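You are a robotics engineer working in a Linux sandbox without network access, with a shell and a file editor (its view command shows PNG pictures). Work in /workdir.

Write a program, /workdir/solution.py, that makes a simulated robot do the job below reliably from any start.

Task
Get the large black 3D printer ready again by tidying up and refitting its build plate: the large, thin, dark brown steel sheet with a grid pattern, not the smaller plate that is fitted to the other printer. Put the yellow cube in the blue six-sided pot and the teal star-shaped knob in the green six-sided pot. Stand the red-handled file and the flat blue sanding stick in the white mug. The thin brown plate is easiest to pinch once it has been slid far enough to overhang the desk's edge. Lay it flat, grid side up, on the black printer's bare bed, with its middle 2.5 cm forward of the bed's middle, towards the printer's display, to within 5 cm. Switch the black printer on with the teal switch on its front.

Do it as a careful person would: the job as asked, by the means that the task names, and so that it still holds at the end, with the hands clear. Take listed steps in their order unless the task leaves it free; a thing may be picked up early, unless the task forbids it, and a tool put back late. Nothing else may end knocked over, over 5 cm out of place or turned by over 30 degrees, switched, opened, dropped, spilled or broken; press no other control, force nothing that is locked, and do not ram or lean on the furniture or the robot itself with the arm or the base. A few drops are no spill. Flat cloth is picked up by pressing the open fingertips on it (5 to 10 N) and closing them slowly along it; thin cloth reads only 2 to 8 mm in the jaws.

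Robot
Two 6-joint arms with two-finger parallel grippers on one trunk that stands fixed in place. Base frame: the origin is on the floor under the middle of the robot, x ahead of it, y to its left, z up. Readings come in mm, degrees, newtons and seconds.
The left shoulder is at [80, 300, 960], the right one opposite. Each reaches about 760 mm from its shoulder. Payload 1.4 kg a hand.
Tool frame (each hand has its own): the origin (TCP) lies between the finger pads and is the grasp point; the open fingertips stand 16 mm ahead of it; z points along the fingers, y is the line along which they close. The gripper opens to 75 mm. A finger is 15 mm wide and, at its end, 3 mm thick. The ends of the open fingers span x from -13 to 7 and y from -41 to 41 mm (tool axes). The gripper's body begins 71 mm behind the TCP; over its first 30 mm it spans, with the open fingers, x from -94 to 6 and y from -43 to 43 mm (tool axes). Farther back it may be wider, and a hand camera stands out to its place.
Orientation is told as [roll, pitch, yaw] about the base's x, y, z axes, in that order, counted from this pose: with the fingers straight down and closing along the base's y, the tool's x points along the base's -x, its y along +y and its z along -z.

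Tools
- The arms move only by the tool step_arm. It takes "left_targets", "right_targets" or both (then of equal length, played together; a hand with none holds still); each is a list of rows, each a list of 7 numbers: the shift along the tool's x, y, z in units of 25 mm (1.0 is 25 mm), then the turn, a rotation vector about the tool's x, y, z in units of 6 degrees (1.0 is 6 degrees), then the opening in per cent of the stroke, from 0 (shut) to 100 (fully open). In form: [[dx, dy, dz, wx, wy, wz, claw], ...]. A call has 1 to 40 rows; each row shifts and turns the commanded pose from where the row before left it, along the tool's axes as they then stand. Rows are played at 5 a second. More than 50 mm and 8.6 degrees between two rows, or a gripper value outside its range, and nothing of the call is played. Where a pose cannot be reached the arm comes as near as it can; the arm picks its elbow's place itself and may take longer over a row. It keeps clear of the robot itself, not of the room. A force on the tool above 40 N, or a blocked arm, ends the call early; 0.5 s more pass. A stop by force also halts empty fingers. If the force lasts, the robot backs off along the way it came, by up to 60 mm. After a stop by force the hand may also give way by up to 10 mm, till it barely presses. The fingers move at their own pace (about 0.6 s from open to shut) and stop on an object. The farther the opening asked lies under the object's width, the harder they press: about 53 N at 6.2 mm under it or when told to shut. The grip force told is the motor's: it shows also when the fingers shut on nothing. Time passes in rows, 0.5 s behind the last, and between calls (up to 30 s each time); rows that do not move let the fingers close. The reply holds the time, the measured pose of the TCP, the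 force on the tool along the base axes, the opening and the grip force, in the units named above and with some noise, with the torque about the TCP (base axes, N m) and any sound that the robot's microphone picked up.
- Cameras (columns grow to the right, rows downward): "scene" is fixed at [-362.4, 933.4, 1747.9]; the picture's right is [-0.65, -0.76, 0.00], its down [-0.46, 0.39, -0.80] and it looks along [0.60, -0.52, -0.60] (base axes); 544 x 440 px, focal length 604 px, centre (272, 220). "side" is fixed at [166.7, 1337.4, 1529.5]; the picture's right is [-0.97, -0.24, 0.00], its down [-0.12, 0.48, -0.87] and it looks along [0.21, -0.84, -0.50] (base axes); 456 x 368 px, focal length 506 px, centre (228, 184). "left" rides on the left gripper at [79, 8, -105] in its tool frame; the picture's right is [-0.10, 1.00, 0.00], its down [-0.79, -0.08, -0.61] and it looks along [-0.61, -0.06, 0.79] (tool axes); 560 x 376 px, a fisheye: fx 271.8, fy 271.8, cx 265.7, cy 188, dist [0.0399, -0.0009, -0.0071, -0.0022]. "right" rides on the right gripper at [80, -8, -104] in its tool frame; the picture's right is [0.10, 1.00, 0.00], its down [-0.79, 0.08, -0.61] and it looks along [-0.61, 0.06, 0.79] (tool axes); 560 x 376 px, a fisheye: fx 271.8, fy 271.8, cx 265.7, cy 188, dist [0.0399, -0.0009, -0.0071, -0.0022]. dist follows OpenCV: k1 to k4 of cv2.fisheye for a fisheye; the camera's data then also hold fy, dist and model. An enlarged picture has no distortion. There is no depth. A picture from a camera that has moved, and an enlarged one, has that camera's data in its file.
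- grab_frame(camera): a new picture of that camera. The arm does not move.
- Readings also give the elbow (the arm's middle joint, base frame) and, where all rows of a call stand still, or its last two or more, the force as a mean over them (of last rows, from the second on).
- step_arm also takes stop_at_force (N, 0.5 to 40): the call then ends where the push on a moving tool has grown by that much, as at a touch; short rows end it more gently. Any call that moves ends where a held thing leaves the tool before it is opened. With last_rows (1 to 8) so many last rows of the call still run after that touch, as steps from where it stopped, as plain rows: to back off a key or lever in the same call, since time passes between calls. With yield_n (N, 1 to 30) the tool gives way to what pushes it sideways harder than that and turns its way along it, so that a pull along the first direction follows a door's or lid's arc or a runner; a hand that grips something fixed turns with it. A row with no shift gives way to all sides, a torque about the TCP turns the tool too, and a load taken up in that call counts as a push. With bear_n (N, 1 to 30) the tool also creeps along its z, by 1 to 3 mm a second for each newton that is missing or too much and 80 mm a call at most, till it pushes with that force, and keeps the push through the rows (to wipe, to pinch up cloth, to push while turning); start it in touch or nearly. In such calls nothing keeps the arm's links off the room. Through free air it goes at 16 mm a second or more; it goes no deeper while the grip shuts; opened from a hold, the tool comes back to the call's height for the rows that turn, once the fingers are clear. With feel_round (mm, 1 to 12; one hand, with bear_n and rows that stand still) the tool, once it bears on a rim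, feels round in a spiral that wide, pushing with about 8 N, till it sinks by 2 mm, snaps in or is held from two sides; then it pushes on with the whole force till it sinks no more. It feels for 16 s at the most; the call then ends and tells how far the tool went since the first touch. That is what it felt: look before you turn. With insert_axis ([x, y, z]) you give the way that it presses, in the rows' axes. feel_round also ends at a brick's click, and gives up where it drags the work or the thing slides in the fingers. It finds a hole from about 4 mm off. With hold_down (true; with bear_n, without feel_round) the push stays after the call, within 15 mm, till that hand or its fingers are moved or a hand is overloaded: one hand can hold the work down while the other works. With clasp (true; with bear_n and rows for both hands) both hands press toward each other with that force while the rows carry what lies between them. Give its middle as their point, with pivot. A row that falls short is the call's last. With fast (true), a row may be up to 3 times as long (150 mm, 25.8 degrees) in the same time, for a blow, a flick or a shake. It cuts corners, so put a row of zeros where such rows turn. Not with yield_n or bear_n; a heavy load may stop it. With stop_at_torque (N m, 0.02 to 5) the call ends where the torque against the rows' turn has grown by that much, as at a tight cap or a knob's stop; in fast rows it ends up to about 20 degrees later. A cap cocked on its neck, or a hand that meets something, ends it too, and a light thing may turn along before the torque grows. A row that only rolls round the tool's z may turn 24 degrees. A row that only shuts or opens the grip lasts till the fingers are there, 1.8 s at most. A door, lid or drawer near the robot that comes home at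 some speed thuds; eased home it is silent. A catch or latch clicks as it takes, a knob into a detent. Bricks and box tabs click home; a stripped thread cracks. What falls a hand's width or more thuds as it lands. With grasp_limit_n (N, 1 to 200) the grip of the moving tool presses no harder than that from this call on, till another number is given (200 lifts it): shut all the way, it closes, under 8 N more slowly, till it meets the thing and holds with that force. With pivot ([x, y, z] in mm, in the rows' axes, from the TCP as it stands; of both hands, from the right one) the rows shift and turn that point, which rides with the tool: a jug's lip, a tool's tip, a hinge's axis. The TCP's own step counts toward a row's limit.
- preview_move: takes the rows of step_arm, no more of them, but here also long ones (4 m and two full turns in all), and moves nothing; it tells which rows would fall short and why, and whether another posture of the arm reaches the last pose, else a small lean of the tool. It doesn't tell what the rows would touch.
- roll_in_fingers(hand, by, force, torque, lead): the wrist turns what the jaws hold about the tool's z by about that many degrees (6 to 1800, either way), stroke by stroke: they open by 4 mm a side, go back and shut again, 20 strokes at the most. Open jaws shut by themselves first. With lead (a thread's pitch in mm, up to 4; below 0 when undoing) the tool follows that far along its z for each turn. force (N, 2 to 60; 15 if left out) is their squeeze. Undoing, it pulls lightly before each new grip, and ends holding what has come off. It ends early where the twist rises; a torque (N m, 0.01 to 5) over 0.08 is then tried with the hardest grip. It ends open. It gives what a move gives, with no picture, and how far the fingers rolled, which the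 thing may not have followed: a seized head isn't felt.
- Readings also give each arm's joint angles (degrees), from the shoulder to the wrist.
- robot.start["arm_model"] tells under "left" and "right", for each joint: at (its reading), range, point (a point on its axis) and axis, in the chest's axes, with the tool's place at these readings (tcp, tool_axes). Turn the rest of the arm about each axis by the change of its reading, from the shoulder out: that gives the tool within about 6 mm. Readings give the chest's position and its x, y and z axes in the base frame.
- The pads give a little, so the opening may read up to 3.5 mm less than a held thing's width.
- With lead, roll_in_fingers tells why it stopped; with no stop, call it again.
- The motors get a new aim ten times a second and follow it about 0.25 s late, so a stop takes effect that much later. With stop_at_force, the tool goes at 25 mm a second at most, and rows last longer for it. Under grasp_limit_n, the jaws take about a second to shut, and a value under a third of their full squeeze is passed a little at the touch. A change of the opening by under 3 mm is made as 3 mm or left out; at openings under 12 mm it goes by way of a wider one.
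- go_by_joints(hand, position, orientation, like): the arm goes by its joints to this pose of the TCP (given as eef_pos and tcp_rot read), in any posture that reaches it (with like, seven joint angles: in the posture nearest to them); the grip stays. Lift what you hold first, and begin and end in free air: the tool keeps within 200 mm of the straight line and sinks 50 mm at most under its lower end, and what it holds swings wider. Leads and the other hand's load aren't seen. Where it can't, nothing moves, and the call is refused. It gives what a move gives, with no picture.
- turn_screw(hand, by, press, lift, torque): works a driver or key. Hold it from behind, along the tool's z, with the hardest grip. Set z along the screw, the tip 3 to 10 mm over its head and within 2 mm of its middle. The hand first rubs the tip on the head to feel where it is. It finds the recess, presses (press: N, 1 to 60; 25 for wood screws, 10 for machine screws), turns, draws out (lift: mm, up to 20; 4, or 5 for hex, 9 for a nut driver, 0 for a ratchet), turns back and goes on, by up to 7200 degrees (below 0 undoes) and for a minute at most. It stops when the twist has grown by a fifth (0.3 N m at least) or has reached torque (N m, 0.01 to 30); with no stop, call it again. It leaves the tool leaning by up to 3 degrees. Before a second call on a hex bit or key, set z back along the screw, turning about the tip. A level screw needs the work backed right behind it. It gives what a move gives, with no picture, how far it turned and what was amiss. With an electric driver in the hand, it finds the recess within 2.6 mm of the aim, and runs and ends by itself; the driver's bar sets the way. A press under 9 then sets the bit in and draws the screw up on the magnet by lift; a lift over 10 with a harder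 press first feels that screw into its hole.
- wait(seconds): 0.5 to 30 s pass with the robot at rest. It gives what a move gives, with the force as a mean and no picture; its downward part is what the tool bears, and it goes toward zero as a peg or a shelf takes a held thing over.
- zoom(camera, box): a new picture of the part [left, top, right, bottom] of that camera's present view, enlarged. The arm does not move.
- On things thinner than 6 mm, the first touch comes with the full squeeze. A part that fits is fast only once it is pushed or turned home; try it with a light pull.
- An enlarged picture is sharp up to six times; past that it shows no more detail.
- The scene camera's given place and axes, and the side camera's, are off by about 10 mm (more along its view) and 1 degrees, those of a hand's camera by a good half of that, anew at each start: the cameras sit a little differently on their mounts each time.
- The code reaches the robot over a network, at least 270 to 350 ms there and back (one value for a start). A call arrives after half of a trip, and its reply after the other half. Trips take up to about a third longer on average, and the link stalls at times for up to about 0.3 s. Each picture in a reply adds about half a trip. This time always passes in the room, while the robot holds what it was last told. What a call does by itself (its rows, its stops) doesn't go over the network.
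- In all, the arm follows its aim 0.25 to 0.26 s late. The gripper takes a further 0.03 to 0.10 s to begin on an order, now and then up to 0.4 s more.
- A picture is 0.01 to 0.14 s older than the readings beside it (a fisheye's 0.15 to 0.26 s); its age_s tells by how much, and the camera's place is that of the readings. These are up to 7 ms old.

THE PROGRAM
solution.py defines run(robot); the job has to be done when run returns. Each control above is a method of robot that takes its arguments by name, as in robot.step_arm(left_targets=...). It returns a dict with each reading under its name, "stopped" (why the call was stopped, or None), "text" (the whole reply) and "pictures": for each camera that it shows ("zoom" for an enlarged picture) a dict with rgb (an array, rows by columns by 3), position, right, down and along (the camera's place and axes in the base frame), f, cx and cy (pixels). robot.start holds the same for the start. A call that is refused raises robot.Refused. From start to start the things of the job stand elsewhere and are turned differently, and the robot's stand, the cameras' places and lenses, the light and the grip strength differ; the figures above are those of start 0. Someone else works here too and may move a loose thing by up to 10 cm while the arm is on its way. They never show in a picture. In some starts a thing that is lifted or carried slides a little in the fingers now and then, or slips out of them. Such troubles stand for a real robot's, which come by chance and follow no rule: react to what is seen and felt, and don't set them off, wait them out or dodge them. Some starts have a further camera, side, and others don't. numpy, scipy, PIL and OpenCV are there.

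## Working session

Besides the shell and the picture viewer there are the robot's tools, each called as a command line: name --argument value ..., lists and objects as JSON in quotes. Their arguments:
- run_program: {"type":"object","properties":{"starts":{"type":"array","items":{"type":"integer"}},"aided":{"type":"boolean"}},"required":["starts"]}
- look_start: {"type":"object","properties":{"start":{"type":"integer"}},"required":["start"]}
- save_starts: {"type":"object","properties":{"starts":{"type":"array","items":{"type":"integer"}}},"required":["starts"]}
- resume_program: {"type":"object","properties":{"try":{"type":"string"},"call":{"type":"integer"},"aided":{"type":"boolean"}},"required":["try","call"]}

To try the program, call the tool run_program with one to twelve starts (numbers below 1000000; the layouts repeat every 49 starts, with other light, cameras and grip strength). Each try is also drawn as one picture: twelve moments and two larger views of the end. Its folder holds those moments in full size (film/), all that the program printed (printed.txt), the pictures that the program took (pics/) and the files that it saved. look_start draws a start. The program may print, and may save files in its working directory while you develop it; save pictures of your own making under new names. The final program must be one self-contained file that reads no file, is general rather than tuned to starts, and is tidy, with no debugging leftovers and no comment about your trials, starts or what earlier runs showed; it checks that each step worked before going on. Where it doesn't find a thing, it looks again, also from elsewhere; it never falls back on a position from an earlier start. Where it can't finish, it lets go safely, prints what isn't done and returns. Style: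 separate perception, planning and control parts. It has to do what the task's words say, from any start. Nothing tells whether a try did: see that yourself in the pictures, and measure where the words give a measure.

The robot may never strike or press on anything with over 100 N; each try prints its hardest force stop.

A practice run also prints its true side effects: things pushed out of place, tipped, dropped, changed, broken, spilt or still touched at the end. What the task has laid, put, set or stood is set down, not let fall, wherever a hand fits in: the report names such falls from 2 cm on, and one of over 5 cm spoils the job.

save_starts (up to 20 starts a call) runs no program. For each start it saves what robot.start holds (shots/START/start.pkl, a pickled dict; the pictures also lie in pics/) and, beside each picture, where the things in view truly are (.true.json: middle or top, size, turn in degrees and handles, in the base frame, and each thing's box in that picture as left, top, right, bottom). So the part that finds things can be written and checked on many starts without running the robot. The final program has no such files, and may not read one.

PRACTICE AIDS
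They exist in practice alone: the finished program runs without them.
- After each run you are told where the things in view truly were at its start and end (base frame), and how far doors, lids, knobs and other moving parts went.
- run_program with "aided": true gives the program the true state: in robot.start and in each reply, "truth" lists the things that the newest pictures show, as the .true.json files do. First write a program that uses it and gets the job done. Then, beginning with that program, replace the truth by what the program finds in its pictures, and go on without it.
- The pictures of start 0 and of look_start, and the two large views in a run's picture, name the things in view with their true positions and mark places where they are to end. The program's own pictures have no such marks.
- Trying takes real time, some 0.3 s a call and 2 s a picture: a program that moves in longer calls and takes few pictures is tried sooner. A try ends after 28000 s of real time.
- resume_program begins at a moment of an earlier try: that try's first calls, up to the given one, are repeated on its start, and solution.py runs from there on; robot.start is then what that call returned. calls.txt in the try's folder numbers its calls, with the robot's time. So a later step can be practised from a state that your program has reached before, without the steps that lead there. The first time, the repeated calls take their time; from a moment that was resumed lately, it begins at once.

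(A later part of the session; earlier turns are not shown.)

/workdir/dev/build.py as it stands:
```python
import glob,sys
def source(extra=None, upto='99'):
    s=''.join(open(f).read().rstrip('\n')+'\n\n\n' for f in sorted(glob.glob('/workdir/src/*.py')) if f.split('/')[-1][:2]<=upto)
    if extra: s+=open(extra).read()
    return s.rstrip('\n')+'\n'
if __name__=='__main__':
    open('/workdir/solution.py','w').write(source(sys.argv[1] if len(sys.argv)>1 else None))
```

run_program --starts '[300,301,302,303,304,305,306,307,308,309,310,311]' --aided false

```text
start 300: the program ran to its end; ended at 339 s after 180 calls; force stops 0; side effects: none; picture: runs/027_start300/film.png
truly, at the start (base frame, mm): test cube middle [605.0, 222.0, 754.0], turned -90.0 degrees; printed plant pot middle [480.0, 347.0, 768.0], turned -75.0 degrees; printed star knob middle [605.0, 152.0, 753.0], turned -90.0 degrees; printed plant pot middle [548.0, 472.0, 768.0], turned 130.0 degrees; hand file middle [485.0, 167.0, 747.0], turned -90.0 degrees; mug middle [727.0, 446.0, 787.0], turned 7.0 degrees; sanding stick middle [540.0, 172.0, 745.0], turned -90.0 degrees; build plate middle [538.0, 142.0, 746.0], turned -90.0 degrees; portal printer bed compartment top [778.0, -340.0, 885.0], turned -90.0 degrees; portal printer power switch middle [505.0, -208.0, 794.0], slid to 0.0 (shut 0.0, open 14.0); portal printer print button middle [511.0, -395.0, 796.0], slid to -0.0 (shut 0.0, open 3.0); portal printer heat button middle [511.0, -435.0, 796.0], slid to -0.0 (shut 0.0, open 3.0); portal printer level button middle [511.0, -475.0, 796.0], slid to -0.0 (shut 0.0, open 3.0); middle desk unit top drawer middle [628.0, 182.0, 627.0], slid to 0.0 (shut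 0.0, open 400.0); portal printer bed middle [790.0, -340.0, 875.0], slid to -70.0 (shut -70.0, open 90.0); left desk unit top drawer middle [628.0, 550.0, 627.0], slid to 0.0 (shut 0.0, open 400.0)
truly, at the end (base frame, mm): test cube middle [488.0, 345.0, 756.0], turned -84.0 degrees; printed plant pot middle [487.0, 344.0, 768.0], turned -74.0 degrees; printed star knob middle [548.0, 473.0, 756.0], turned -56.0 degrees; printed plant pot middle [548.0, 472.0, 768.0], turned 130.0 degrees; hand file middle [705.0, 431.0, 814.0], turned 73.0 degrees; mug middle [727.0, 446.0, 787.0], turned 8.0 degrees; sanding stick middle [691.0, 452.0, 817.0], turned -172.0 degrees; build plate middle [745.0, -341.0, 891.0], turned -91.0 degrees; portal printer bed compartment top [778.0, -340.0, 885.0], turned -90.0 degrees; portal printer power switch middle [505.0, -222.0, 794.0], slid to 14.0 (shut 0.0, open 14.0); portal printer level button middle [511.0, -475.0, 796.0], slid to -0.0 (shut 0.0, open 3.0); portal printer heat button middle [511.0, -435.0, 796.0], slid to -0.0 (shut 0.0, open 3.0); portal printer print button middle [511.0, -395.0, 796.0], slid to -0.0 (shut 0.0, open 3.0); filament spool middle [575.0, -718.0, 858.0], turned -172.0 degrees; spool stand front roller middle [521.0, -726.0, 762.0], turned to 0.4 degrees (shut 0.0, open 360.0); spool stand middle [575.0, -718.0, 760.0], turned -82.0 degrees
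truly, parts that move: portal printer power switch slides from 0 (shut) to 14 (open) mm: 0 at the start, 0 to 14 on the way, 14 at the end; portal printer print button slides from 0 (shut) to 3 (open) mm: -0 at the start, -0 to -0 on the way, -0 at the end; portal printer heat button slides from 0 (shut) to 3 (open) mm: -0 at the start, -0 to -0 on the way, -0 at the end; portal printer level button slides from 0 (shut) to 3 (open) mm: -0 at the start, -0 to -0 on the way, -0 at the end; middle desk unit top drawer slides from 0 (shut) to 400 (open) mm: 0 at the start, 0 to 0 on the way, 0 at the end; portal printer bed slides from -70 (shut) to 90 (open) mm: -70 at the start, -70 to -70 on the way, -70 at the end; left desk unit top drawer slides from 0 (shut) to 400 (open) mm: 0 at the start, 0 to 0 on the way, 0 at the end; portal printer gantry slides from 0 (shut) to 250 (open) mm: 250 at the start, 250 to 250 on the way, 250 at the end
All done.

start 301: the program ran to its end; ended at 296 s after 151 calls; force stops 0; side effects: none; picture: runs/027_start301/film.png
truly, at the start (base frame, mm): test cube middle [555.0, 336.0, 754.0], turned -90.0 degrees; printed plant pot middle [398.0, 598.0, 768.0], turned -114.0 degrees; printed star knob middle [555.0, 266.0, 753.0], turned -90.0 degrees; printed plant pot middle [561.0, 478.0, 768.0], turned 92.0 degrees; hand file middle [435.0, 281.0, 747.0], turned -90.0 degrees; mug middle [744.0, 442.0, 787.0], turned 23.0 degrees; sanding stick middle [490.0, 286.0, 745.0], turned -90.0 degrees; build plate middle [488.0, 256.0, 746.0], turned -90.0 degrees; portal printer bed compartment top [728.0, -340.0, 885.0], turned -90.0 degrees; portal printer power switch middle [455.0, -208.0, 794.0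], slid to 0.0 (shut 0.0, open 14.0); portal printer print button middle [461.0, -395.0, 796.0], slid to -0.0 (shut 0.0, open 3.0); portal printer heat button middle [461.0, -435.0, 796.0], slid to -0.0 (shut 0.0, open 3.0); portal printer level button middle [461.0, -475.0, 796.0], slid to -0.0 (shut 0.0, open 3.0); desk light power switch middle [371.0, 843.0, 694.0], slid to 14.0 (shut 0.0, open 14.0); portal printer bed middle [740.0, -340.0, 875.0], slid to -70.0 (shut -70.0, open 90.0); portal printer gantry middle [668.0, -357.0, 1195.0], slid to 250.0 (shut 0.0, open 250.0)
truly, at the end (base frame, mm): test cube middle [393.0, 598.0, 756.0], turned 180.0 degrees; printed plant pot middle [391.0, 596.0, 768.0], turned -126.0 degrees; printed star knob middle [561.0, 476.0, 756.0], turned -66.0 degrees; printed plant pot middle [561.0, 477.0, 768.0], turned 91.0 degrees; hand file middle [715.0, 428.0, 814.0], turned 37.0 degrees; mug middle [744.0, 442.0, 787.0], turned 23.0 degrees; sanding stick middle [744.0, 419.0, 817.0], turned 157.0 degrees; build plate middle [696.0, -344.0, 893.0], turned -90.0 degrees; portal printer bed compartment top [728.0, -340.0, 885.0], turned -90.0 degrees; portal printer power switch middle [455.0, -222.0, 794.0], slid to 14.0 (shut 0.0, open 14.0); portal printer level button middle [461.0, -475.0, 796.0], slid to -0.0 (shut 0.0, open 3.0); portal printer heat button middle [461.0, -435.0, 796.0], slid to -0.0 (shut 0.0, open 3.0); portal printer print button middle [461.0, -395.0, 796.0], slid to -0.0 (shut 0.0, open 3.0); filament spool middle [525.0, -718.0, 858.0], turned -172.0 degrees; spool stand middle [525.0, -718.0, 760.0], turned -82.0 degrees
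truly, parts that move: portal printer power switch slides from 0 (shut) to 14 (open) mm: 0 at the start, 0 to 14 on the way, 14 at the end; portal printer print button slides from 0 (shut) to 3 (open) mm: -0 at the start, -0 to -0 on the way, -0 at the end; portal printer heat button slides from 0 (shut) to 3 (open) mm: -0 at the start, -0 to -0 on the way, -0 at the end; portal printer level button slides from 0 (shut) to 3 (open) mm: -0 at the start, -0 to -0 on the way, -0 at the end; desk light power switch slides from 0 (shut) to 14 (open) mm: 14 at the start, 14 to 14 on the way, 14 at the end; portal printer bed slides from -70 (shut) to 90 (open) mm: -70 at the start, -70 to -70 on the way, -70 at the end; portal printer gantry slides from 0 (shut) to 250 (open) mm: 250 at the start, 250 to 250 on the way, 250 at the end; portal printer print head slides from -135 (shut) to 135 (open) mm: 130 at the start, 130 to 130 on the way, 130 at the end
All done.

start 302: the program ran to its end; ended at 294 s after 148 calls; force stops 0; side effects: none; picture: runs/027_start302/film.png
truly, at the start (base frame, mm): test cube middle [555.0, 312.0, 754.0], turned -90.0 degrees; printed plant pot middle [511.0, 469.0, 768.0], turned -107.0 degrees; printed star knob middle [555.0, 242.0, 753.0], turned -90.0 degrees; printed plant pot middle [457.0, 575.0, 768.0], turned 50.0 degrees; hand file middle [435.0, 257.0, 747.0], turned -90.0 degrees; mug middle [761.0, 406.0, 787.0], turned 33.0 degrees; sanding stick middle [490.0, 262.0, 745.0], turned -90.0 degrees; build plate middle [488.0, 232.0, 746.0], turned -90.0 degrees; portal printer bed compartment top [728.0, -290.0, 885.0], turned -90.0 degrees; portal printer power switch middle [455.0,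 -158.0, 794.0], slid to 0.0 (shut 0.0, open 14.0); portal printer print button middle [461.0, -345.0, 796.0], slid to -0.0 (shut 0.0, open 3.0); portal printer heat button middle [461.0, -385.0, 796.0], slid to -0.0 (shut 0.0, open 3.0); portal printer level button middle [461.0, -425.0, 796.0], slid to -0.0 (shut 0.0, open 3.0); portal printer bed middle [740.0, -290.0, 875.0], slid to -70.0 (shut -70.0, open 90.0); desk light power switch middle [371.0, 893.0, 694.0], slid to 14.0 (shut 0.0, open 14.0); filament spool middle [525.0, -668.0, 858.0], turned -172.0 degrees
truly, at the end (base frame, mm): test cube middle [512.0, 468.0, 756.0], turned -65.0 degrees; printed plant pot middle [511.0, 469.0, 768.0], turned -107.0 degrees; printed star knob middle [457.0, 574.0, 756.0], turned -51.0 degrees; printed plant pot middle [457.0, 575.0, 768.0], turned 49.0 degrees; hand file middle [736.0, 388.0, 814.0], turned 38.0 degrees; mug middle [761.0, 406.0, 787.0], turned 33.0 degrees; sanding stick middle [734.0, 412.0, 817.0], turned 50.0 degrees; build plate middle [703.0, -294.0, 893.0], turned -91.0 degrees; portal printer bed compartment top [728.0, -290.0, 885.0], turned -90.0 degrees; portal printer level button middle [461.0, -425.0, 796.0], slid to -0.0 (shut 0.0, open 3.0); filament spool middle [525.0, -668.0, 858.0], turned -172.0 degrees; portal printer heat button middle [461.0, -385.0, 796.0], slid to -0.0 (shut 0.0, open 3.0); spool stand front roller middle [471.0, -676.0, 762.0], turned to 0.4 degrees (shut 0.0, open 360.0); portal printer print button middle [461.0, -345.0, 796.0], slid to -0.0 (shut 0.0, open 3.0); spool stand middle [525.0, -668.0, 760.0], turned -82.0 degrees
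truly, parts that move: portal printer power switch slides from 0 (shut) to 14 (open) mm: 0 at the start, 0 to 14 on the way, 14 at the end; portal printer print button slides from 0 (shut) to 3 (open) mm: -0 at the start, -0 to -0 on the way, -0 at the end; portal printer heat button slides from 0 (shut) to 3 (open) mm: -0 at the start, -0 to -0 on the way, -0 at the end; portal printer level button slides from 0 (shut) to 3 (open) mm: -0 at the start, -0 to -0 on the way, -0 at the end; portal printer bed slides from -70 (shut) to 90 (open) mm: -70 at the start, -70 to -70 on the way, -70 at the end; desk light power switch slides from 0 (shut) to 14 (open) mm: 14 at the start, 14 to 14 on the way, 14 at the end; portal printer gantry slides from 0 (shut) to 250 (open) mm: 250 at the start, 250 to 250 on the way, 250 at the end; portal printer print head slides from -135 (shut) to 135 (open) mm: 130 at the start, 130 to 130 on the way, 130 at the end
All done.

start 303: the program ran to its end; ended at 288 s after 146 calls; force stops 0; side effects: none; picture: runs/027_start303/film.png
truly, at the start (base frame, mm): test cube middle [505.0, 168.0, 754.0], turned -90.0 degrees; printed plant pot middle [412.0, 432.0, 768.0], turned 130.0 degrees; printed star knob middle [505.0, 98.0, 753.0], turned -90.0 degrees; printed plant pot middle [536.0, 365.0, 768.0], turned -107.0 degrees; hand file middle [385.0, 113.0, 747.0], turned -90.0 degrees; mug middle [693.0, 357.0, 787.0], turned -71.0 degrees; sanding stick middle [440.0, 118.0, 745.0], turned -90.0 degrees; build plate middle [438.0, 88.0, 746.0], turned -90.0 degrees; portal printer bed compartment top [678.0, -290.0, 885.0], turned -90.0 degrees; portal printer power switch middle [405.0,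 -158.0, 794.0], slid to 0.0 (shut 0.0, open 14.0); portal printer print button middle [411.0, -345.0, 796.0], slid to -0.0 (shut 0.0, open 3.0); portal printer heat button middle [411.0, -385.0, 796.0], slid to -0.0 (shut 0.0, open 3.0); portal printer level button middle [411.0, -425.0, 796.0], slid to -0.0 (shut 0.0, open 3.0); portal printer bed middle [690.0, -290.0, 875.0], slid to -70.0 (shut -70.0, open 90.0); middle desk unit top drawer middle [528.0, 232.0, 627.0], slid to 0.0 (shut 0.0, open 400.0); filament spool middle [475.0, -668.0, 858.0], turned -172.0 degrees
truly, at the end (base frame, mm): test cube middle [412.0, 430.0, 756.0], turned -66.0 degrees; printed plant pot middle [412.0, 432.0, 768.0], turned 130.0 degrees; printed star knob middle [536.0, 365.0, 756.0], turned -60.0 degrees; printed plant pot middle [536.0, 365.0, 768.0], turned -107.0 degrees; hand file middle [681.0, 362.0, 814.0], turned 71.0 degrees; mug middle [693.0, 357.0, 787.0], turned -71.0 degrees; sanding stick middle [670.0, 385.0, 817.0], turned 113.0 degrees; build plate middle [653.0, -286.0, 893.0], turned -90.0 degrees; portal printer bed compartment top [678.0, -290.0, 885.0], turned -90.0 degrees; portal printer power switch middle [405.0, -172.0, 794.0], slid to 14.0 (shut 0.0, open 14.0); portal printer level button middle [411.0, -425.0, 796.0], slid to -0.0 (shut 0.0, open 3.0); filament spool middle [475.0, -668.0, 858.0], turned -172.0 degrees; portal printer heat button middle [411.0, -385.0, 796.0], slid to -0.0 (shut 0.0, open 3.0); spool stand front roller middle [421.0, -676.0, 762.0], turned to 0.4 degrees (shut 0.0, open 360.0); portal printer print button middle [411.0, -345.0, 796.0], slid to -0.0 (shut 0.0, open 3.0); spool stand middle [475.0, -668.0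, 760.0], turned -82.0 degrees
truly, parts that move: portal printer power switch slides from 0 (shut) to 14 (open) mm: 0 at the start, 0 to 14 on the way, 14 at the end; portal printer print button slides from 0 (shut) to 3 (open) mm: -0 at the start, -0 to -0 on the way, -0 at the end; portal printer heat button slides from 0 (shut) to 3 (open) mm: -0 at the start, -0 to -0 on the way, -0 at the end; portal printer level button slides from 0 (shut) to 3 (open) mm: -0 at the start, -0 to -0 on the way, -0 at the end; portal printer bed slides from -70 (shut) to 90 (open) mm: -70 at the start, -70 to -70 on the way, -70 at the end; middle desk unit top drawer slides from 0 (shut) to 400 (open) mm: 0 at the start, 0 to 0 on the way, 0 at the end; portal printer gantry slides from 0 (shut) to 250 (open) mm: 250 at the start, 250 to 250 on the way, 250 at the end; portal printer print head slides from -135 (shut) to 135 (open) mm: 130 at the start, 130 to 130 on the way, 130 at the end
All done.

start 304: the program ran to its end; ended at 308 s after 158 calls; force stops 0; side effects: none; picture: runs/027_start304/film.png
truly, at the start (base frame, mm): test cube middle [605.0, 368.0, 754.0], turned -90.0 degrees; printed plant pot middle [538.0, 496.0, 768.0], turned 78.0 degrees; printed star knob middle [605.0, 298.0, 753.0], turned -90.0 degrees; printed plant pot middle [537.0, 613.0, 768.0], turned 43.0 degrees; hand file middle [485.0, 313.0, 747.0], turned -90.0 degrees; mug middle [739.0, 566.0, 787.0], turned -5.0 degrees; sanding stick middle [540.0, 318.0, 745.0], turned -90.0 degrees; build plate middle [538.0, 288.0, 746.0], turned -90.0 degrees; portal printer bed compartment top [778.0, -290.0, 885.0], turned -90.0 degrees; portal printer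 power switch middle [505.0, -158.0, 794.0], slid to 0.0 (shut 0.0, open 14.0); portal printer print button middle [511.0, -345.0, 796.0], slid to -0.0 (shut 0.0, open 3.0); portal printer heat button middle [511.0, -385.0, 796.0], slid to -0.0 (shut 0.0, open 3.0); portal printer level button middle [511.0, -425.0, 796.0], slid to -0.0 (shut 0.0, open 3.0); portal printer bed middle [790.0, -290.0, 875.0], slid to -70.0 (shut -70.0, open 90.0); desk light power switch middle [421.0, 893.0, 694.0], slid to 14.0 (shut 0.0, open 14.0); filament spool middle [575.0, -668.0, 858.0], turned -172.0 degrees
truly, at the end (base frame, mm): test cube middle [536.0, 494.0, 756.0], turned -64.0 degrees; printed plant pot middle [538.0, 496.0, 768.0], turned 78.0 degrees; printed star knob middle [538.0, 612.0, 756.0], turned -68.0 degrees; printed plant pot middle [537.0, 613.0, 768.0], turned 42.0 degrees; hand file middle [712.0, 556.0, 815.0], turned 77.0 degrees; mug middle [739.0, 566.0, 787.0], turned -5.0 degrees; sanding stick middle [704.0, 578.0, 817.0], turned -6.0 degrees; build plate middle [744.0, -290.0, 891.0], turned -89.0 degrees; portal printer bed compartment top [778.0, -290.0, 885.0], turned -90.0 degrees; portal printer power switch middle [505.0, -172.0, 794.0], slid to 14.0 (shut 0.0, open 14.0); portal printer level button middle [511.0, -425.0, 796.0], slid to -0.0 (shut 0.0, open 3.0); portal printer heat button middle [511.0, -385.0, 796.0], slid to -0.0 (shut 0.0, open 3.0); filament spool middle [575.0, -668.0, 858.0], turned -172.0 degrees; spool stand front roller middle [521.0, -676.0, 762.0], turned to 0.4 degrees (shut 0.0, open 360.0); portal printer print button middle [511.0, -345.0, 796.0], slid to -0.0 (shut 0.0, open 3.0); spool stand middle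 [575.0, -668.0, 760.0], turned -82.0 degrees
truly, parts that move: portal printer power switch slides from 0 (shut) to 14 (open) mm: 0 at the start, 0 to 14 on the way, 14 at the end; portal printer print button slides from 0 (shut) to 3 (open) mm: -0 at the start, -0 to -0 on the way, -0 at the end; portal printer heat button slides from 0 (shut) to 3 (open) mm: -0 at the start, -0 to -0 on the way, -0 at the end; portal printer level button slides from 0 (shut) to 3 (open) mm: -0 at the start, -0 to -0 on the way, -0 at the end; portal printer bed slides from -70 (shut) to 90 (open) mm: -70 at the start, -70 to -70 on the way, -70 at the end; desk light power switch slides from 0 (shut) to 14 (open) mm: 14 at the start, 14 to 14 on the way, 14 at the end; portal printer gantry slides from 0 (shut) to 250 (open) mm: 250 at the start, 250 to 250 on the way, 250 at the end; portal printer print head slides from -135 (shut) to 135 (open) mm: 130 at the start, 130 to 130 on the way, 130 at the end
All done.

start 305: the program ran to its end; ended at 278 s after 145 calls; force stops 0; side effects: none; picture: runs/027_start305/film.png
truly, at the start (base frame, mm): test cube middle [505.0, 283.0, 754.0], turned -90.0 degrees; printed plant pot middle [345.0, 474.0, 768.0], turned 0.0 degrees; printed star knob middle [505.0, 213.0, 753.0], turned -90.0 degrees; printed plant pot middle [436.0, 453.0, 768.0], turned 7.0 degrees; hand file middle [385.0, 228.0, 747.0], turned -90.0 degrees; mug middle [671.0, 507.0, 787.0], turned 4.0 degrees; sanding stick middle [440.0, 233.0, 745.0], turned -90.0 degrees; build plate middle [438.0, 203.0, 746.0], turned -90.0 degrees; portal printer bed compartment top [678.0, -290.0, 885.0], turned -90.0 degrees; portal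 printer power switch middle [405.0, -158.0, 794.0], slid to 0.0 (shut 0.0, open 14.0); portal printer print button middle [411.0, -345.0, 796.0], slid to -0.0 (shut 0.0, open 3.0); portal printer heat button middle [411.0, -385.0, 796.0], slid to -0.0 (shut 0.0, open 3.0); portal printer level button middle [411.0, -425.0, 796.0], slid to -0.0 (shut 0.0, open 3.0); portal printer bed middle [690.0, -290.0, 875.0], slid to -70.0 (shut -70.0, open 90.0); middle desk unit top drawer middle [528.0, 232.0, 627.0], slid to 0.0 (shut 0.0, open 400.0); filament spool middle [475.0, -668.0, 858.0], turned -172.0 degrees
truly, at the end (base frame, mm): test cube middle [342.0, 471.0, 756.0], turned -58.0 degrees; printed plant pot middle [345.0, 474.0, 768.0], turned 0.0 degrees; printed star knob middle [436.0, 452.0, 756.0], turned -57.0 degrees; printed plant pot middle [436.0, 453.0, 768.0], turned 7.0 degrees; hand file middle [647.0, 493.0, 815.0], turned 46.0 degrees; mug middle [671.0, 507.0, 787.0], turned 4.0 degrees; sanding stick middle [641.0, 520.0, 817.0], turned 7.0 degrees; build plate middle [648.0, -288.0, 891.0], turned -90.0 degrees; portal printer bed compartment top [678.0, -290.0, 885.0], turned -90.0 degrees; portal printer level button middle [411.0, -425.0, 796.0], slid to -0.0 (shut 0.0, open 3.0); filament spool middle [475.0, -668.0, 858.0], turned -172.0 degrees; portal printer heat button middle [411.0, -385.0, 796.0], slid to -0.0 (shut 0.0, open 3.0); spool stand front roller middle [421.0, -676.0, 762.0], turned to 0.4 degrees (shut 0.0, open 360.0); portal printer print button middle [411.0, -345.0, 796.0], slid to -0.0 (shut 0.0, open 3.0); spool stand middle [475.0, -668.0, 760.0], turned -82.0 degrees; portal printer print head middle [599.0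, -420.0, 1198.0], slid to 130.0 (shut -135.0, open 135.0)
truly, parts that move: portal printer power switch slides from 0 (shut) to 14 (open) mm: 0 at the start, 0 to 14 on the way, 14 at the end; portal printer print button slides from 0 (shut) to 3 (open) mm: -0 at the start, -0 to -0 on the way, -0 at the end; portal printer heat button slides from 0 (shut) to 3 (open) mm: -0 at the start, -0 to -0 on the way, -0 at the end; portal printer level button slides from 0 (shut) to 3 (open) mm: -0 at the start, -0 to -0 on the way, -0 at the end; portal printer bed slides from -70 (shut) to 90 (open) mm: -70 at the start, -70 to -70 on the way, -70 at the end; middle desk unit top drawer slides from 0 (shut) to 400 (open) mm: 0 at the start, 0 to 0 on the way, 0 at the end; portal printer gantry slides from 0 (shut) to 250 (open) mm: 250 at the start, 250 to 250 on the way, 250 at the end; portal printer print head slides from -135 (shut) to 135 (open) mm: 130 at the start, 130 to 130 on the way, 130 at the end
All done.

start 306: the program ran to its end; ended at 298 s after 157 calls; force stops 0; side effects: none; picture: runs/027_start306/film.png
truly, at the start (base frame, mm): test cube middle [586.0, 110.0, 754.0], turned -90.0 degrees; printed plant pot middle [413.0, 360.0, 768.0], turned -18.0 degrees; printed star knob middle [586.0, 40.0, 753.0], turned -90.0 degrees; printed plant pot middle [563.0, 280.0, 768.0], turned -128.0 degrees; hand file middle [466.0, 55.0, 747.0], turned -90.0 degrees; mug middle [798.0, 212.0, 787.0], turned -156.0 degrees; sanding stick middle [521.0, 60.0, 745.0], turned -90.0 degrees; build plate middle [519.0, 30.0, 746.0], turned -90.0 degrees; portal printer bed compartment top [728.0, -390.0, 885.0], turned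 -90.0 degrees; portal printer power switch middle [455.0, -258.0, 794.0], slid to 0.0 (shut 0.0, open 14.0); portal printer print button middle [461.0, -445.0, 796.0], slid to -0.0 (shut 0.0, open 3.0); portal printer heat button middle [461.0, -485.0, 796.0], slid to -0.0 (shut 0.0, open 3.0); portal printer level button middle [461.0, -525.0, 796.0], slid to -0.0 (shut 0.0, open 3.0); middle desk unit top drawer middle [578.0, 132.0, 627.0], slid to 0.0 (shut 0.0, open 400.0); portal printer bed middle [740.0, -390.0, 875.0], slid to -70.0 (shut -70.0, open 90.0); left desk unit top drawer middle [578.0, 500.0, 627.0], slid to 0.0 (shut 0.0, open 400.0)
truly, at the end (base frame, mm): test cube middle [417.0, 357.0, 756.0], turned -84.0 degrees; printed plant pot middle [415.0, 358.0, 768.0], turned -21.0 degrees; printed star knob middle [561.0, 280.0, 756.0], turned -80.0 degrees; printed plant pot middle [562.0, 280.0, 768.0], turned -128.0 degrees; hand file middle [802.0, 214.0, 814.0], turned 22.0 degrees; mug middle [798.0, 212.0, 787.0], turned -156.0 degrees; sanding stick middle [797.0, 237.0, 816.0], turned -10.0 degrees; build plate middle [693.0, -386.0, 893.0], turned -90.0 degrees; portal printer bed compartment top [728.0, -390.0, 885.0], turned -90.0 degrees; portal printer power switch middle [455.0, -272.0, 794.0], slid to 14.0 (shut 0.0, open 14.0); portal printer level button middle [461.0, -525.0, 796.0], slid to -0.0 (shut 0.0, open 3.0); portal printer heat button middle [461.0, -485.0, 796.0], slid to -0.0 (shut 0.0, open 3.0); portal printer print button middle [461.0, -445.0, 796.0], slid to -0.0 (shut 0.0, open 3.0); filament spool middle [525.0, -768.0, 858.0], turned -172.0 degrees; spool stand middle [525.0, -768.0, 760.0], turned -82.0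 degrees; portal printer print head middle [649.0, -520.0, 1198.0], slid to 130.0 (shut -135.0, open 135.0)
truly, parts that move: portal printer power switch slides from 0 (shut) to 14 (open) mm: 0 at the start, 0 to 14 on the way, 14 at the end; portal printer print button slides from 0 (shut) to 3 (open) mm: -0 at the start, -0 to -0 on the way, -0 at the end; portal printer heat button slides from 0 (shut) to 3 (open) mm: -0 at the start, -0 to -0 on the way, -0 at the end; portal printer level button slides from 0 (shut) to 3 (open) mm: -0 at the start, -0 to -0 on the way, -0 at the end; middle desk unit top drawer slides from 0 (shut) to 400 (open) mm: 0 at the start, 0 to 0 on the way, 0 at the end; portal printer bed slides from -70 (shut) to 90 (open) mm: -70 at the start, -70 to -70 on the way, -70 at the end; left desk unit top drawer slides from 0 (shut) to 400 (open) mm: 0 at the start, 0 to 0 on the way, 0 at the end; portal printer gantry slides from 0 (shut) to 250 (open) mm: 250 at the start, 250 to 250 on the way, 250 at the end
All done.

start 307: the program ran to its end; ended at 284 s after 147 calls; force stops 0; side effects: none; picture: runs/027_start307/film.png
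truly, at the start (base frame, mm): test cube middle [555.0, 175.0, 754.0], turned -90.0 degrees; printed plant pot middle [410.0, 340.0, 768.0], turned 142.0 degrees; printed star knob middle [555.0, 105.0, 753.0], turned -90.0 degrees; printed plant pot middle [596.0, 342.0, 768.0], turned 172.0 degrees; hand file middle [435.0, 120.0, 747.0], turned -90.0 degrees; mug middle [749.0, 291.0, 787.0], turned 112.0 degrees; sanding stick middle [490.0, 125.0, 745.0], turned -90.0 degrees; build plate middle [488.0, 95.0, 746.0], turned -90.0 degrees; portal printer bed compartment top [728.0, -290.0, 885.0], turned -90.0 degrees; portal printer power switch middle [455.0, -158.0, 794.0], slid to 0.0 (shut 0.0, open 14.0); portal printer print button middle [461.0, -345.0, 796.0], slid to -0.0 (shut 0.0, open 3.0); portal printer heat button middle [461.0, -385.0, 796.0], slid to -0.0 (shut 0.0, open 3.0); portal printer level button middle [461.0, -425.0, 796.0], slid to -0.0 (shut 0.0, open 3.0); middle desk unit top drawer middle [578.0, 232.0, 627.0], slid to 0.0 (shut 0.0, open 400.0); portal printer bed middle [740.0, -290.0, 875.0], slid to -70.0 (shut -70.0, open 90.0); filament spool middle [525.0, -668.0, 858.0], turned -172.0 degrees
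truly, at the end (base frame, mm): test cube middle [406.0, 340.0, 756.0], turned -81.0 degrees; printed plant pot middle [410.0, 340.0, 768.0], turned 142.0 degrees; printed star knob middle [595.0, 342.0, 756.0], turned -66.0 degrees; printed plant pot middle [596.0, 342.0, 768.0], turned 172.0 degrees; hand file middle [745.0, 267.0, 817.0], turned 38.0 degrees; mug middle [749.0, 291.0, 787.0], turned 112.0 degrees; sanding stick middle [741.0, 286.0, 817.0], turned -39.0 degrees; build plate middle [706.0, -293.0, 892.0], turned -90.0 degrees; portal printer bed compartment top [728.0, -290.0, 885.0], turned -90.0 degrees; portal printer power switch middle [455.0, -172.0, 794.0], slid to 14.0 (shut 0.0, open 14.0); portal printer level button middle [461.0, -425.0, 796.0], slid to -0.0 (shut 0.0, open 3.0); filament spool middle [525.0, -668.0, 858.0], turned -172.0 degrees; portal printer heat button middle [461.0, -385.0, 796.0], slid to -0.0 (shut 0.0, open 3.0); spool stand front roller middle [471.0, -676.0, 762.0], turned to 0.4 degrees (shut 0.0, open 360.0); portal printer print button middle [461.0, -345.0, 796.0], slid to -0.0 (shut 0.0, open 3.0); spool stand middle [525.0, -668.0, 760.0], turned -82.0 degrees
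truly, parts that move: portal printer power switch slides from 0 (shut) to 14 (open) mm: 0 at the start, 0 to 14 on the way, 14 at the end; portal printer print button slides from 0 (shut) to 3 (open) mm: -0 at the start, -0 to -0 on the way, -0 at the end; portal printer heat button slides from 0 (shut) to 3 (open) mm: -0 at the start, -0 to -0 on the way, -0 at the end; portal printer level button slides from 0 (shut) to 3 (open) mm: -0 at the start, -0 to -0 on the way, -0 at the end; middle desk unit top drawer slides from 0 (shut) to 400 (open) mm: 0 at the start, 0 to 0 on the way, 0 at the end; portal printer bed slides from -70 (shut) to 90 (open) mm: -70 at the start, -70 to -70 on the way, -70 at the end; portal printer gantry slides from 0 (shut) to 250 (open) mm: 250 at the start, 250 to 250 on the way, 250 at the end; portal printer print head slides from -135 (shut) to 135 (open) mm: 130 at the start, 130 to 130 on the way, 130 at the end
All done.

start 308: the program ran to its end; ended at 284 s after 150 calls; force stops 0; side effects: none; picture: runs/027_start308/film.png
truly, at the start (base frame, mm): test cube middle [555.0, 303.0, 754.0], turned -90.0 degrees; printed plant pot middle [408.0, 560.0, 768.0], turned 54.0 degrees; printed star knob middle [555.0, 233.0, 753.0], turned -90.0 degrees; printed plant pot middle [513.0, 544.0, 768.0], turned 127.0 degrees; hand file middle [435.0, 248.0, 747.0], turned -90.0 degrees; mug middle [667.0, 472.0, 787.0], turned 167.0 degrees; sanding stick middle [490.0, 253.0, 745.0], turned -90.0 degrees; build plate middle [488.0, 223.0, 746.0], turned -90.0 degrees; portal printer bed compartment top [728.0, -290.0, 885.0], turned -90.0 degrees; portal printer power switch middle [455.0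, -158.0, 794.0], slid to 0.0 (shut 0.0, open 14.0); portal printer print button middle [461.0, -345.0, 796.0], slid to -0.0 (shut 0.0, open 3.0); portal printer heat button middle [461.0, -385.0, 796.0], slid to -0.0 (shut 0.0, open 3.0); portal printer level button middle [461.0, -425.0, 796.0], slid to -0.0 (shut 0.0, open 3.0); middle desk unit top drawer middle [578.0, 232.0, 627.0], slid to 0.0 (shut 0.0, open 400.0); portal printer bed middle [740.0, -290.0, 875.0], slid to -70.0 (shut -70.0, open 90.0); filament spool middle [525.0, -668.0, 858.0], turned -172.0 degrees
truly, at the end (base frame, mm): test cube middle [411.0, 561.0, 756.0], turned -55.0 degrees; printed plant pot middle [409.0, 561.0, 768.0], turned 53.0 degrees; printed star knob middle [513.0, 544.0, 756.0], turned -55.0 degrees; printed plant pot middle [513.0, 544.0, 768.0], turned 127.0 degrees; hand file middle [674.0, 459.0, 814.0], turned 46.0 degrees; mug middle [667.0, 472.0, 787.0], turned 167.0 degrees; sanding stick middle [672.0, 485.0, 817.0], turned -11.0 degrees; build plate middle [693.0, -296.0, 893.0], turned -92.0 degrees; portal printer bed compartment top [728.0, -290.0, 885.0], turned -90.0 degrees; portal printer level button middle [461.0, -425.0, 796.0], slid to -0.0 (shut 0.0, open 3.0); filament spool middle [525.0, -668.0, 858.0], turned -172.0 degrees; portal printer heat button middle [461.0, -385.0, 796.0], slid to -0.0 (shut 0.0, open 3.0); spool stand front roller middle [471.0, -676.0, 762.0], turned to 0.4 degrees (shut 0.0, open 360.0); portal printer print button middle [461.0, -345.0, 796.0], slid to -0.0 (shut 0.0, open 3.0); spool stand middle [525.0, -668.0, 760.0], turned -82.0 degrees
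truly, parts that move: portal printer power switch slides from 0 (shut) to 14 (open) mm: 0 at the start, 0 to 14 on the way, 14 at the end; portal printer print button slides from 0 (shut) to 3 (open) mm: -0 at the start, -0 to -0 on the way, -0 at the end; portal printer heat button slides from 0 (shut) to 3 (open) mm: -0 at the start, -0 to -0 on the way, -0 at the end; portal printer level button slides from 0 (shut) to 3 (open) mm: -0 at the start, -0 to -0 on the way, -0 at the end; middle desk unit top drawer slides from 0 (shut) to 400 (open) mm: 0 at the start, 0 to 0 on the way, 0 at the end; portal printer bed slides from -70 (shut) to 90 (open) mm: -70 at the start, -70 to -70 on the way, -70 at the end; portal printer gantry slides from 0 (shut) to 250 (open) mm: 250 at the start, 250 to 250 on the way, 250 at the end; portal printer print head slides from -135 (shut) to 135 (open) mm: 130 at the start, 130 to 130 on the way, 130 at the end
All done.

start 309: the program ran to its end; ended at 302 s after 162 calls; force stops 0; side effects: none; picture: runs/027_start309/film.png
truly, at the start (base frame, mm): test cube middle [505.0, 318.0, 754.0], turned -90.0 degrees; printed plant pot middle [357.0, 443.0, 768.0], turned 93.0 degrees; printed star knob middle [505.0, 248.0, 753.0], turned -90.0 degrees; printed plant pot middle [476.0, 512.0, 768.0], turned 167.0 degrees; hand file middle [385.0, 263.0, 747.0], turned -90.0 degrees; mug middle [682.0, 406.0, 787.0], turned 14.0 degrees; sanding stick middle [440.0, 268.0, 745.0], turned -90.0 degrees; build plate middle [438.0, 238.0, 746.0], turned -90.0 degrees; portal printer bed compartment top [678.0, -290.0, 885.0], turned -90.0 degrees; portal printer power switch middle [405.0,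 -158.0, 794.0], slid to 0.0 (shut 0.0, open 14.0); portal printer print button middle [411.0, -345.0, 796.0], slid to -0.0 (shut 0.0, open 3.0); portal printer heat button middle [411.0, -385.0, 796.0], slid to -0.0 (shut 0.0, open 3.0); portal printer level button middle [411.0, -425.0, 796.0], slid to -0.0 (shut 0.0, open 3.0); portal printer bed middle [690.0, -290.0, 875.0], slid to -70.0 (shut -70.0, open 90.0); desk light power switch middle [321.0, 893.0, 694.0], slid to 14.0 (shut 0.0, open 14.0); filament spool middle [475.0, -668.0, 858.0], turned -172.0 degrees
truly, at the end (base frame, mm): test cube middle [361.0, 443.0, 756.0], turned -54.0 degrees; printed plant pot middle [363.0, 443.0, 768.0], turned 96.0 degrees; printed star knob middle [476.0, 509.0, 756.0], turned -55.0 degrees; printed plant pot middle [476.0, 509.0, 768.0], turned 168.0 degrees; hand file middle [654.0, 395.0, 814.0], turned 42.0 degrees; mug middle [682.0, 406.0, 787.0], turned 14.0 degrees; sanding stick middle [657.0, 416.0, 817.0], turned 173.0 degrees; build plate middle [654.0, -287.0, 893.0], turned -90.0 degrees; portal printer bed compartment top [678.0, -290.0, 885.0], turned -90.0 degrees; portal printer level button middle [411.0, -425.0, 796.0], slid to -0.0 (shut 0.0, open 3.0); filament spool middle [475.0, -668.0, 858.0], turned -172.0 degrees; portal printer heat button middle [411.0, -385.0, 796.0], slid to -0.0 (shut 0.0, open 3.0); spool stand front roller middle [421.0, -676.0, 762.0], turned to 0.4 degrees (shut 0.0, open 360.0); portal printer print button middle [411.0, -345.0, 796.0], slid to -0.0 (shut 0.0, open 3.0); spool stand middle [475.0, -668.0, 760.0], turned -82.0 degrees; portal printer print head middle [599.0, -420.0, 1198.0], slid to 130.0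 (shut -135.0, open 135.0)
truly, parts that move: portal printer power switch slides from 0 (shut) to 14 (open) mm: 0 at the start, 0 to 14 on the way, 14 at the end; portal printer print button slides from 0 (shut) to 3 (open) mm: -0 at the start, -0 to -0 on the way, -0 at the end; portal printer heat button slides from 0 (shut) to 3 (open) mm: -0 at the start, -0 to -0 on the way, -0 at the end; portal printer level button slides from 0 (shut) to 3 (open) mm: -0 at the start, -0 to -0 on the way, -0 at the end; portal printer bed slides from -70 (shut) to 90 (open) mm: -70 at the start, -70 to -70 on the way, -70 at the end; desk light power switch slides from 0 (shut) to 14 (open) mm: 14 at the start, 14 to 14 on the way, 14 at the end; portal printer gantry slides from 0 (shut) to 250 (open) mm: 250 at the start, 250 to 250 on the way, 250 at the end; portal printer print head slides from -135 (shut) to 135 (open) mm: 130 at the start, 130 to 130 on the way, 130 at the end
Trouble: the fingers missed the yellow cube.
All done.

start 310: the program ran to its end; ended at 286 s after 144 calls; force stops 0; side effects: none; picture: runs/027_start310/film.png
truly, at the start (base frame, mm): test cube middle [505.0, 295.0, 754.0], turned -90.0 degrees; printed plant pot middle [382.0, 472.0, 768.0], turned 110.0 degrees; printed star knob middle [505.0, 225.0, 753.0], turned -90.0 degrees; printed plant pot middle [472.0, 482.0, 768.0], turned -83.0 degrees; hand file middle [385.0, 240.0, 747.0], turned -90.0 degrees; mug middle [606.0, 452.0, 787.0], turned -63.0 degrees; sanding stick middle [440.0, 245.0, 745.0], turned -90.0 degrees; build plate middle [438.0, 215.0, 746.0], turned -90.0 degrees; portal printer bed compartment top [678.0, -340.0,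 885.0], turned -90.0 degrees; portal printer power switch middle [405.0, -208.0, 794.0], slid to 0.0 (shut 0.0, open 14.0); portal printer print button middle [411.0, -395.0, 796.0], slid to -0.0 (shut 0.0, open 3.0); portal printer heat button middle [411.0, -435.0, 796.0], slid to -0.0 (shut 0.0, open 3.0); portal printer level button middle [411.0, -475.0, 796.0], slid to -0.0 (shut 0.0, open 3.0); portal printer bed middle [690.0, -340.0, 875.0], slid to -70.0 (shut -70.0, open 90.0); middle desk unit top drawer middle [528.0, 182.0, 627.0], slid to 0.0 (shut 0.0, open 400.0); portal printer gantry middle [618.0, -357.0, 1195.0], slid to 250.0 (shut 0.0, open 250.0)
truly, at the end (base frame, mm): test cube middle [383.0, 472.0, 756.0], turned -59.0 degrees; printed plant pot middle [382.0, 472.0, 768.0], turned 110.0 degrees; printed star knob middle [471.0, 481.0, 756.0], turned -58.0 degrees; printed plant pot middle [472.0, 482.0, 768.0], turned -83.0 degrees; hand file middle [590.0, 457.0, 814.0], turned 50.0 degrees; mug middle [606.0, 452.0, 787.0], turned -63.0 degrees; sanding stick middle [586.0, 481.0, 817.0], turned -62.0 degrees; build plate middle [647.0, -342.0, 891.0], turned -90.0 degrees; portal printer bed compartment top [678.0, -340.0, 885.0], turned -90.0 degrees; portal printer power switch middle [405.0, -222.0, 794.0], slid to 14.0 (shut 0.0, open 14.0); portal printer level button middle [411.0, -475.0, 796.0], slid to -0.0 (shut 0.0, open 3.0); portal printer heat button middle [411.0, -435.0, 796.0], slid to -0.0 (shut 0.0, open 3.0); portal printer print button middle [411.0, -395.0, 796.0], slid to -0.0 (shut 0.0, open 3.0); filament spool middle [475.0, -718.0, 858.0], turned -172.0 degrees; spool stand middle [475.0, -718.0, 760.0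], turned -82.0 degrees; portal printer print head middle [599.0, -470.0, 1198.0], slid to 130.0 (shut -135.0, open 135.0)
truly, parts that move: portal printer power switch slides from 0 (shut) to 14 (open) mm: 0 at the start, 0 to 14 on the way, 14 at the end; portal printer print button slides from 0 (shut) to 3 (open) mm: -0 at the start, -0 to -0 on the way, -0 at the end; portal printer heat button slides from 0 (shut) to 3 (open) mm: -0 at the start, -0 to -0 on the way, -0 at the end; portal printer level button slides from 0 (shut) to 3 (open) mm: -0 at the start, -0 to -0 on the way, -0 at the end; portal printer bed slides from -70 (shut) to 90 (open) mm: -70 at the start, -70 to -70 on the way, -70 at the end; middle desk unit top drawer slides from 0 (shut) to 400 (open) mm: 0 at the start, 0 to 0 on the way, 0 at the end; portal printer gantry slides from 0 (shut) to 250 (open) mm: 250 at the start, 250 to 250 on the way, 250 at the end; portal printer print head slides from -135 (shut) to 135 (open) mm: 130 at the start, 130 to 130 on the way, 130 at the end
All done.

start 311: the program ran to its end; ended at 302 s after 158 calls; force stops 0; side effects: none; picture: runs/027_start311/film.png
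truly, at the start (base frame, mm): test cube middle [505.0, 300.0, 754.0], turned -90.0 degrees; printed plant pot middle [356.0, 433.0, 768.0], turned 107.0 degrees; printed star knob middle [505.0, 230.0, 753.0], turned -90.0 degrees; printed plant pot middle [490.0, 512.0, 768.0], turned -86.0 degrees; hand file middle [385.0, 245.0, 747.0], turned -90.0 degrees; mug middle [605.0, 579.0, 787.0], turned 125.0 degrees; sanding stick middle [440.0, 250.0, 745.0], turned -90.0 degrees; build plate middle [438.0, 220.0, 746.0], turned -90.0 degrees; portal printer bed compartment top [678.0, -290.0, 885.0], turned -90.0 degrees; portal printer power switch middle [405.0, -158.0, 794.0], slid to 0.0 (shut 0.0, open 14.0); portal printer print button middle [411.0, -345.0, 796.0], slid to -0.0 (shut 0.0, open 3.0); portal printer heat button middle [411.0, -385.0, 796.0], slid to -0.0 (shut 0.0, open 3.0); portal printer level button middle [411.0, -425.0, 796.0], slid to -0.0 (shut 0.0, open 3.0); portal printer bed middle [690.0, -290.0, 875.0], slid to -70.0 (shut -70.0, open 90.0); middle desk unit top drawer middle [528.0, 232.0, 627.0], slid to 0.0 (shut 0.0, open 400.0); filament spool middle [475.0, -668.0, 858.0], turned -172.0 degrees
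truly, at the end (base frame, mm): test cube middle [356.0, 430.0, 756.0], turned -67.0 degrees; printed plant pot middle [356.0, 433.0, 768.0], turned 107.0 degrees; printed star knob middle [490.0, 511.0, 756.0], turned -57.0 degrees; printed plant pot middle [490.0, 511.0, 768.0], turned -86.0 degrees; hand file middle [613.0, 551.0, 814.0], turned 88.0 degrees; mug middle [605.0, 579.0, 787.0], turned 125.0 degrees; sanding stick middle [597.0, 570.0, 817.0], turned 154.0 degrees; build plate middle [651.0, -290.0, 891.0], turned -89.0 degrees; portal printer bed compartment top [678.0, -290.0, 885.0], turned -90.0 degrees; portal printer level button middle [411.0, -425.0, 796.0], slid to -0.0 (shut 0.0, open 3.0); filament spool middle [475.0, -668.0, 858.0], turned -172.0 degrees; portal printer heat button middle [411.0, -385.0, 796.0], slid to -0.0 (shut 0.0, open 3.0); spool stand front roller middle [421.0, -676.0, 762.0], turned to 0.4 degrees (shut 0.0, open 360.0); portal printer print button middle [411.0, -345.0, 796.0], slid to -0.0 (shut 0.0, open 3.0); spool stand middle [475.0, -668.0, 760.0], turned -82.0 degrees; portal printer print head middle [599.0, -420.0, 1198.0], slid to 130.0 (shut -135.0, open 135.0)
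truly, parts that move: portal printer power switch slides from 0 (shut) to 14 (open) mm: 0 at the start, 0 to 14 on the way, 14 at the end; portal printer print button slides from 0 (shut) to 3 (open) mm: -0 at the start, -0 to -0 on the way, -0 at the end; portal printer heat button slides from 0 (shut) to 3 (open) mm: -0 at the start, -0 to -0 on the way, -0 at the end; portal printer level button slides from 0 (shut) to 3 (open) mm: -0 at the start, -0 to -0 on the way, -0 at the end; portal printer bed slides from -70 (shut) to 90 (open) mm: -70 at the start, -70 to -70 on the way, -70 at the end; middle desk unit top drawer slides from 0 (shut) to 400 (open) mm: 0 at the start, 0 to 0 on the way, 0 at the end; portal printer gantry slides from 0 (shut) to 250 (open) mm: 250 at the start, 250 to 250 on the way, 250 at the end; portal printer print head slides from -135 (shut) to 135 (open) mm: 130 at the start, 130 to 130 on the way, 130 at the end
All done.
```

```bash
cd /workdir && mkdir -p keep && cp solution.py keep/sol_027.py && cp -r src keep/src_027 && ls runs/027_start301 runs/027_start301/film
```

```text
runs/027_start301:
calls.txt
film
film.png
pics
printed.txt
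solution.py

runs/027_start301/film:
00_0s.png
01_19s.png
02_40s.png
03_60s.png
04_79s.png
05_98s.png
06_124s.png
07_148s.png
08_180s.png
09_219s.png
10_262s.png
11_296s.png
```

View /workdir/runs/027_start301/film.png

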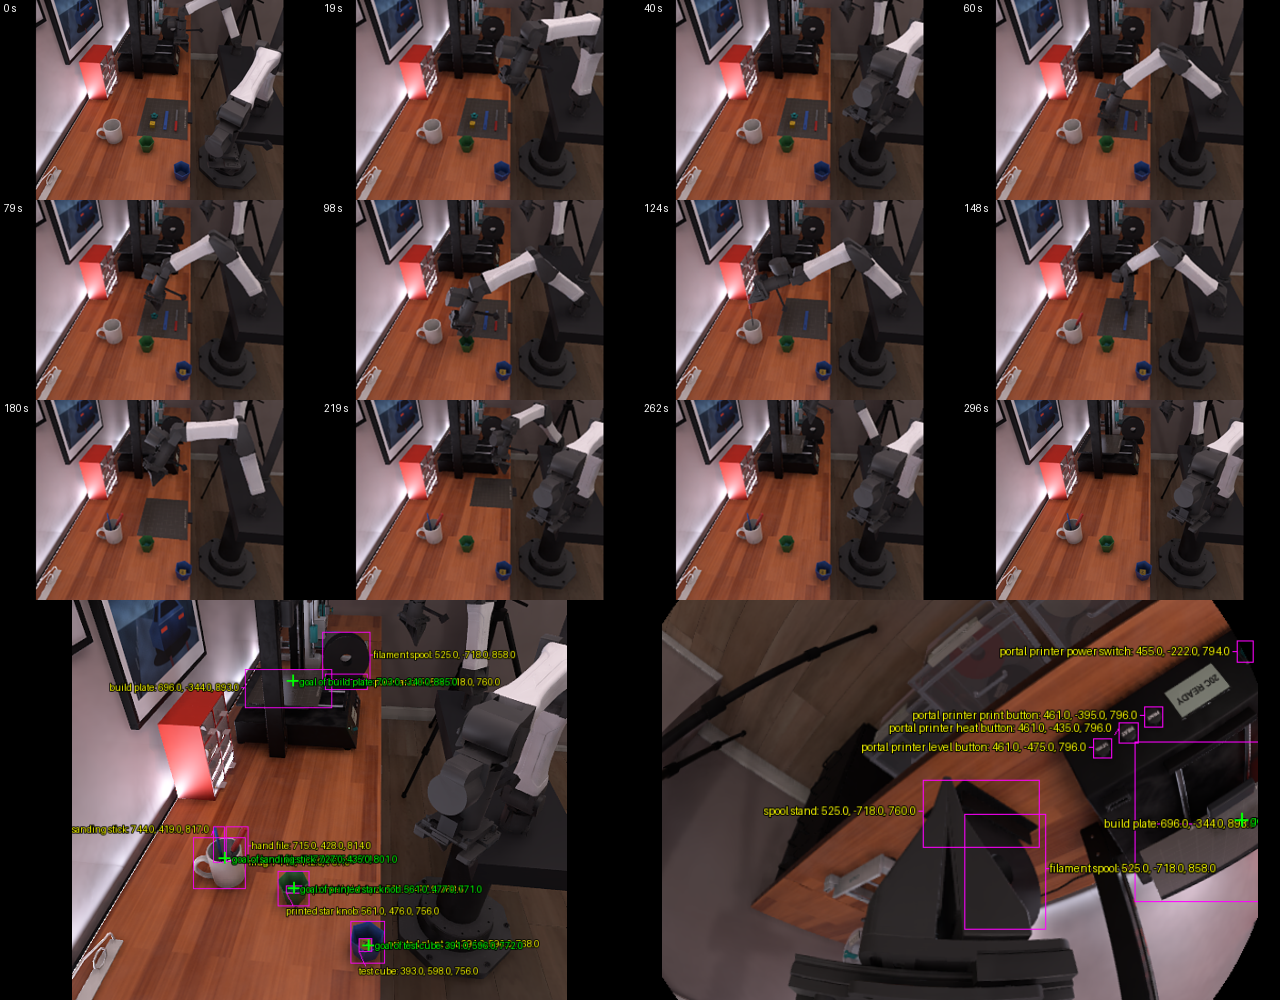

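```bash
cd /workdir && for f in runs/02[0-6]*/out.txt; do n=$(grep -c "TRUTH printed plant pot" $f); [ $n -gt 0 ] && echo $f $n; done | wc -l; ls runs/02[0-6]*/out.txt | wc -l; cat dev/lg.sh; cat dev/sm.py; python3 dev/build.py dev/dbg.py
```

```text
13
51
#!/bin/bash
# lg.sh run from to [maxlines]
f=$(ls -d /workdir/runs/$1*|head -1)/out.txt
awk -v a="$2" -v b="$3" '!s&&$0~a{s=1;print;next} s&&$0~b{exit} s' $f | sed -e 's/  */ /g' -e 's/\[ /[/g' -e 's/ None//' | head -${4:-60}
# summary of runs: in-hand slips, moved things, troubles, weak finds
import sys,glob,re,numpy as np
for d in sorted(sum((glob.glob('/workdir/runs/%s*'%a) for a in sys.argv[1:]),[]),key=lambda d:(d.split('/')[-1][:3],int(d.split('start')[-1]))):
    L=open(d+'/out.txt').read().splitlines();out=[];last=None;ctx=''
    for l in L:
        t=l.split()[0]
        m=re.search(r'#\d+ +(pick|put_in_pot|stand_in_mug|hand_over|carry_plate|seat_plate|switch_on|survey)(.*)',l)
        if m: ctx=m.group(1)+m.group(2)
        if m and m.group(1)=='pick': last=None
        m=re.search(r'\| d \[(.*?)\](.*?)(err|q|$)',l)
        if m and 'grip' not in l:
            dd=np.array(m.group(1).split(),float);tl=re.search(r'tilt (\d+)/(\d+)',l);tl=int(tl.group(2))-int(tl.group(1)) if tl else 0
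            if last is not None and (np.abs(dd-last[0]).max()>5.5 or abs(tl-last[1])>3): out.append('%s slip %s d%s tilt%+d'%(t,ctx,np.round(dd-last[0]),tl-last[1]))
            last=dd,tl
        if re.search(r'STOP|TEXT|INJECT|hidden False|inside False|Traceback|fingers False',l) or re.search(r'#\d+ +! ',l): 
            s=' '.join(l.split()[2:])[:110]
            if not out or s not in out[-1]: out.append(t+' '+s)
        if 'TRUTH' in l and not re.search('switch',l):
            n=' '.join(l.split()[3:])
            if not((ctx.split()[0] in('put_in_pot','stand_in_mug') and re.search('cube|knob|file|stick',n)) or (ctx in('hand_over','carry_plate','seat_plate') and 'build plate' in n)): out.append(t+' '+ctx+': '+re.sub(r'\.0| None','',n))
    print(d.split('/')[-1],L[-1].split()[0]);[print('   ',o) for o in out[:22]]
```

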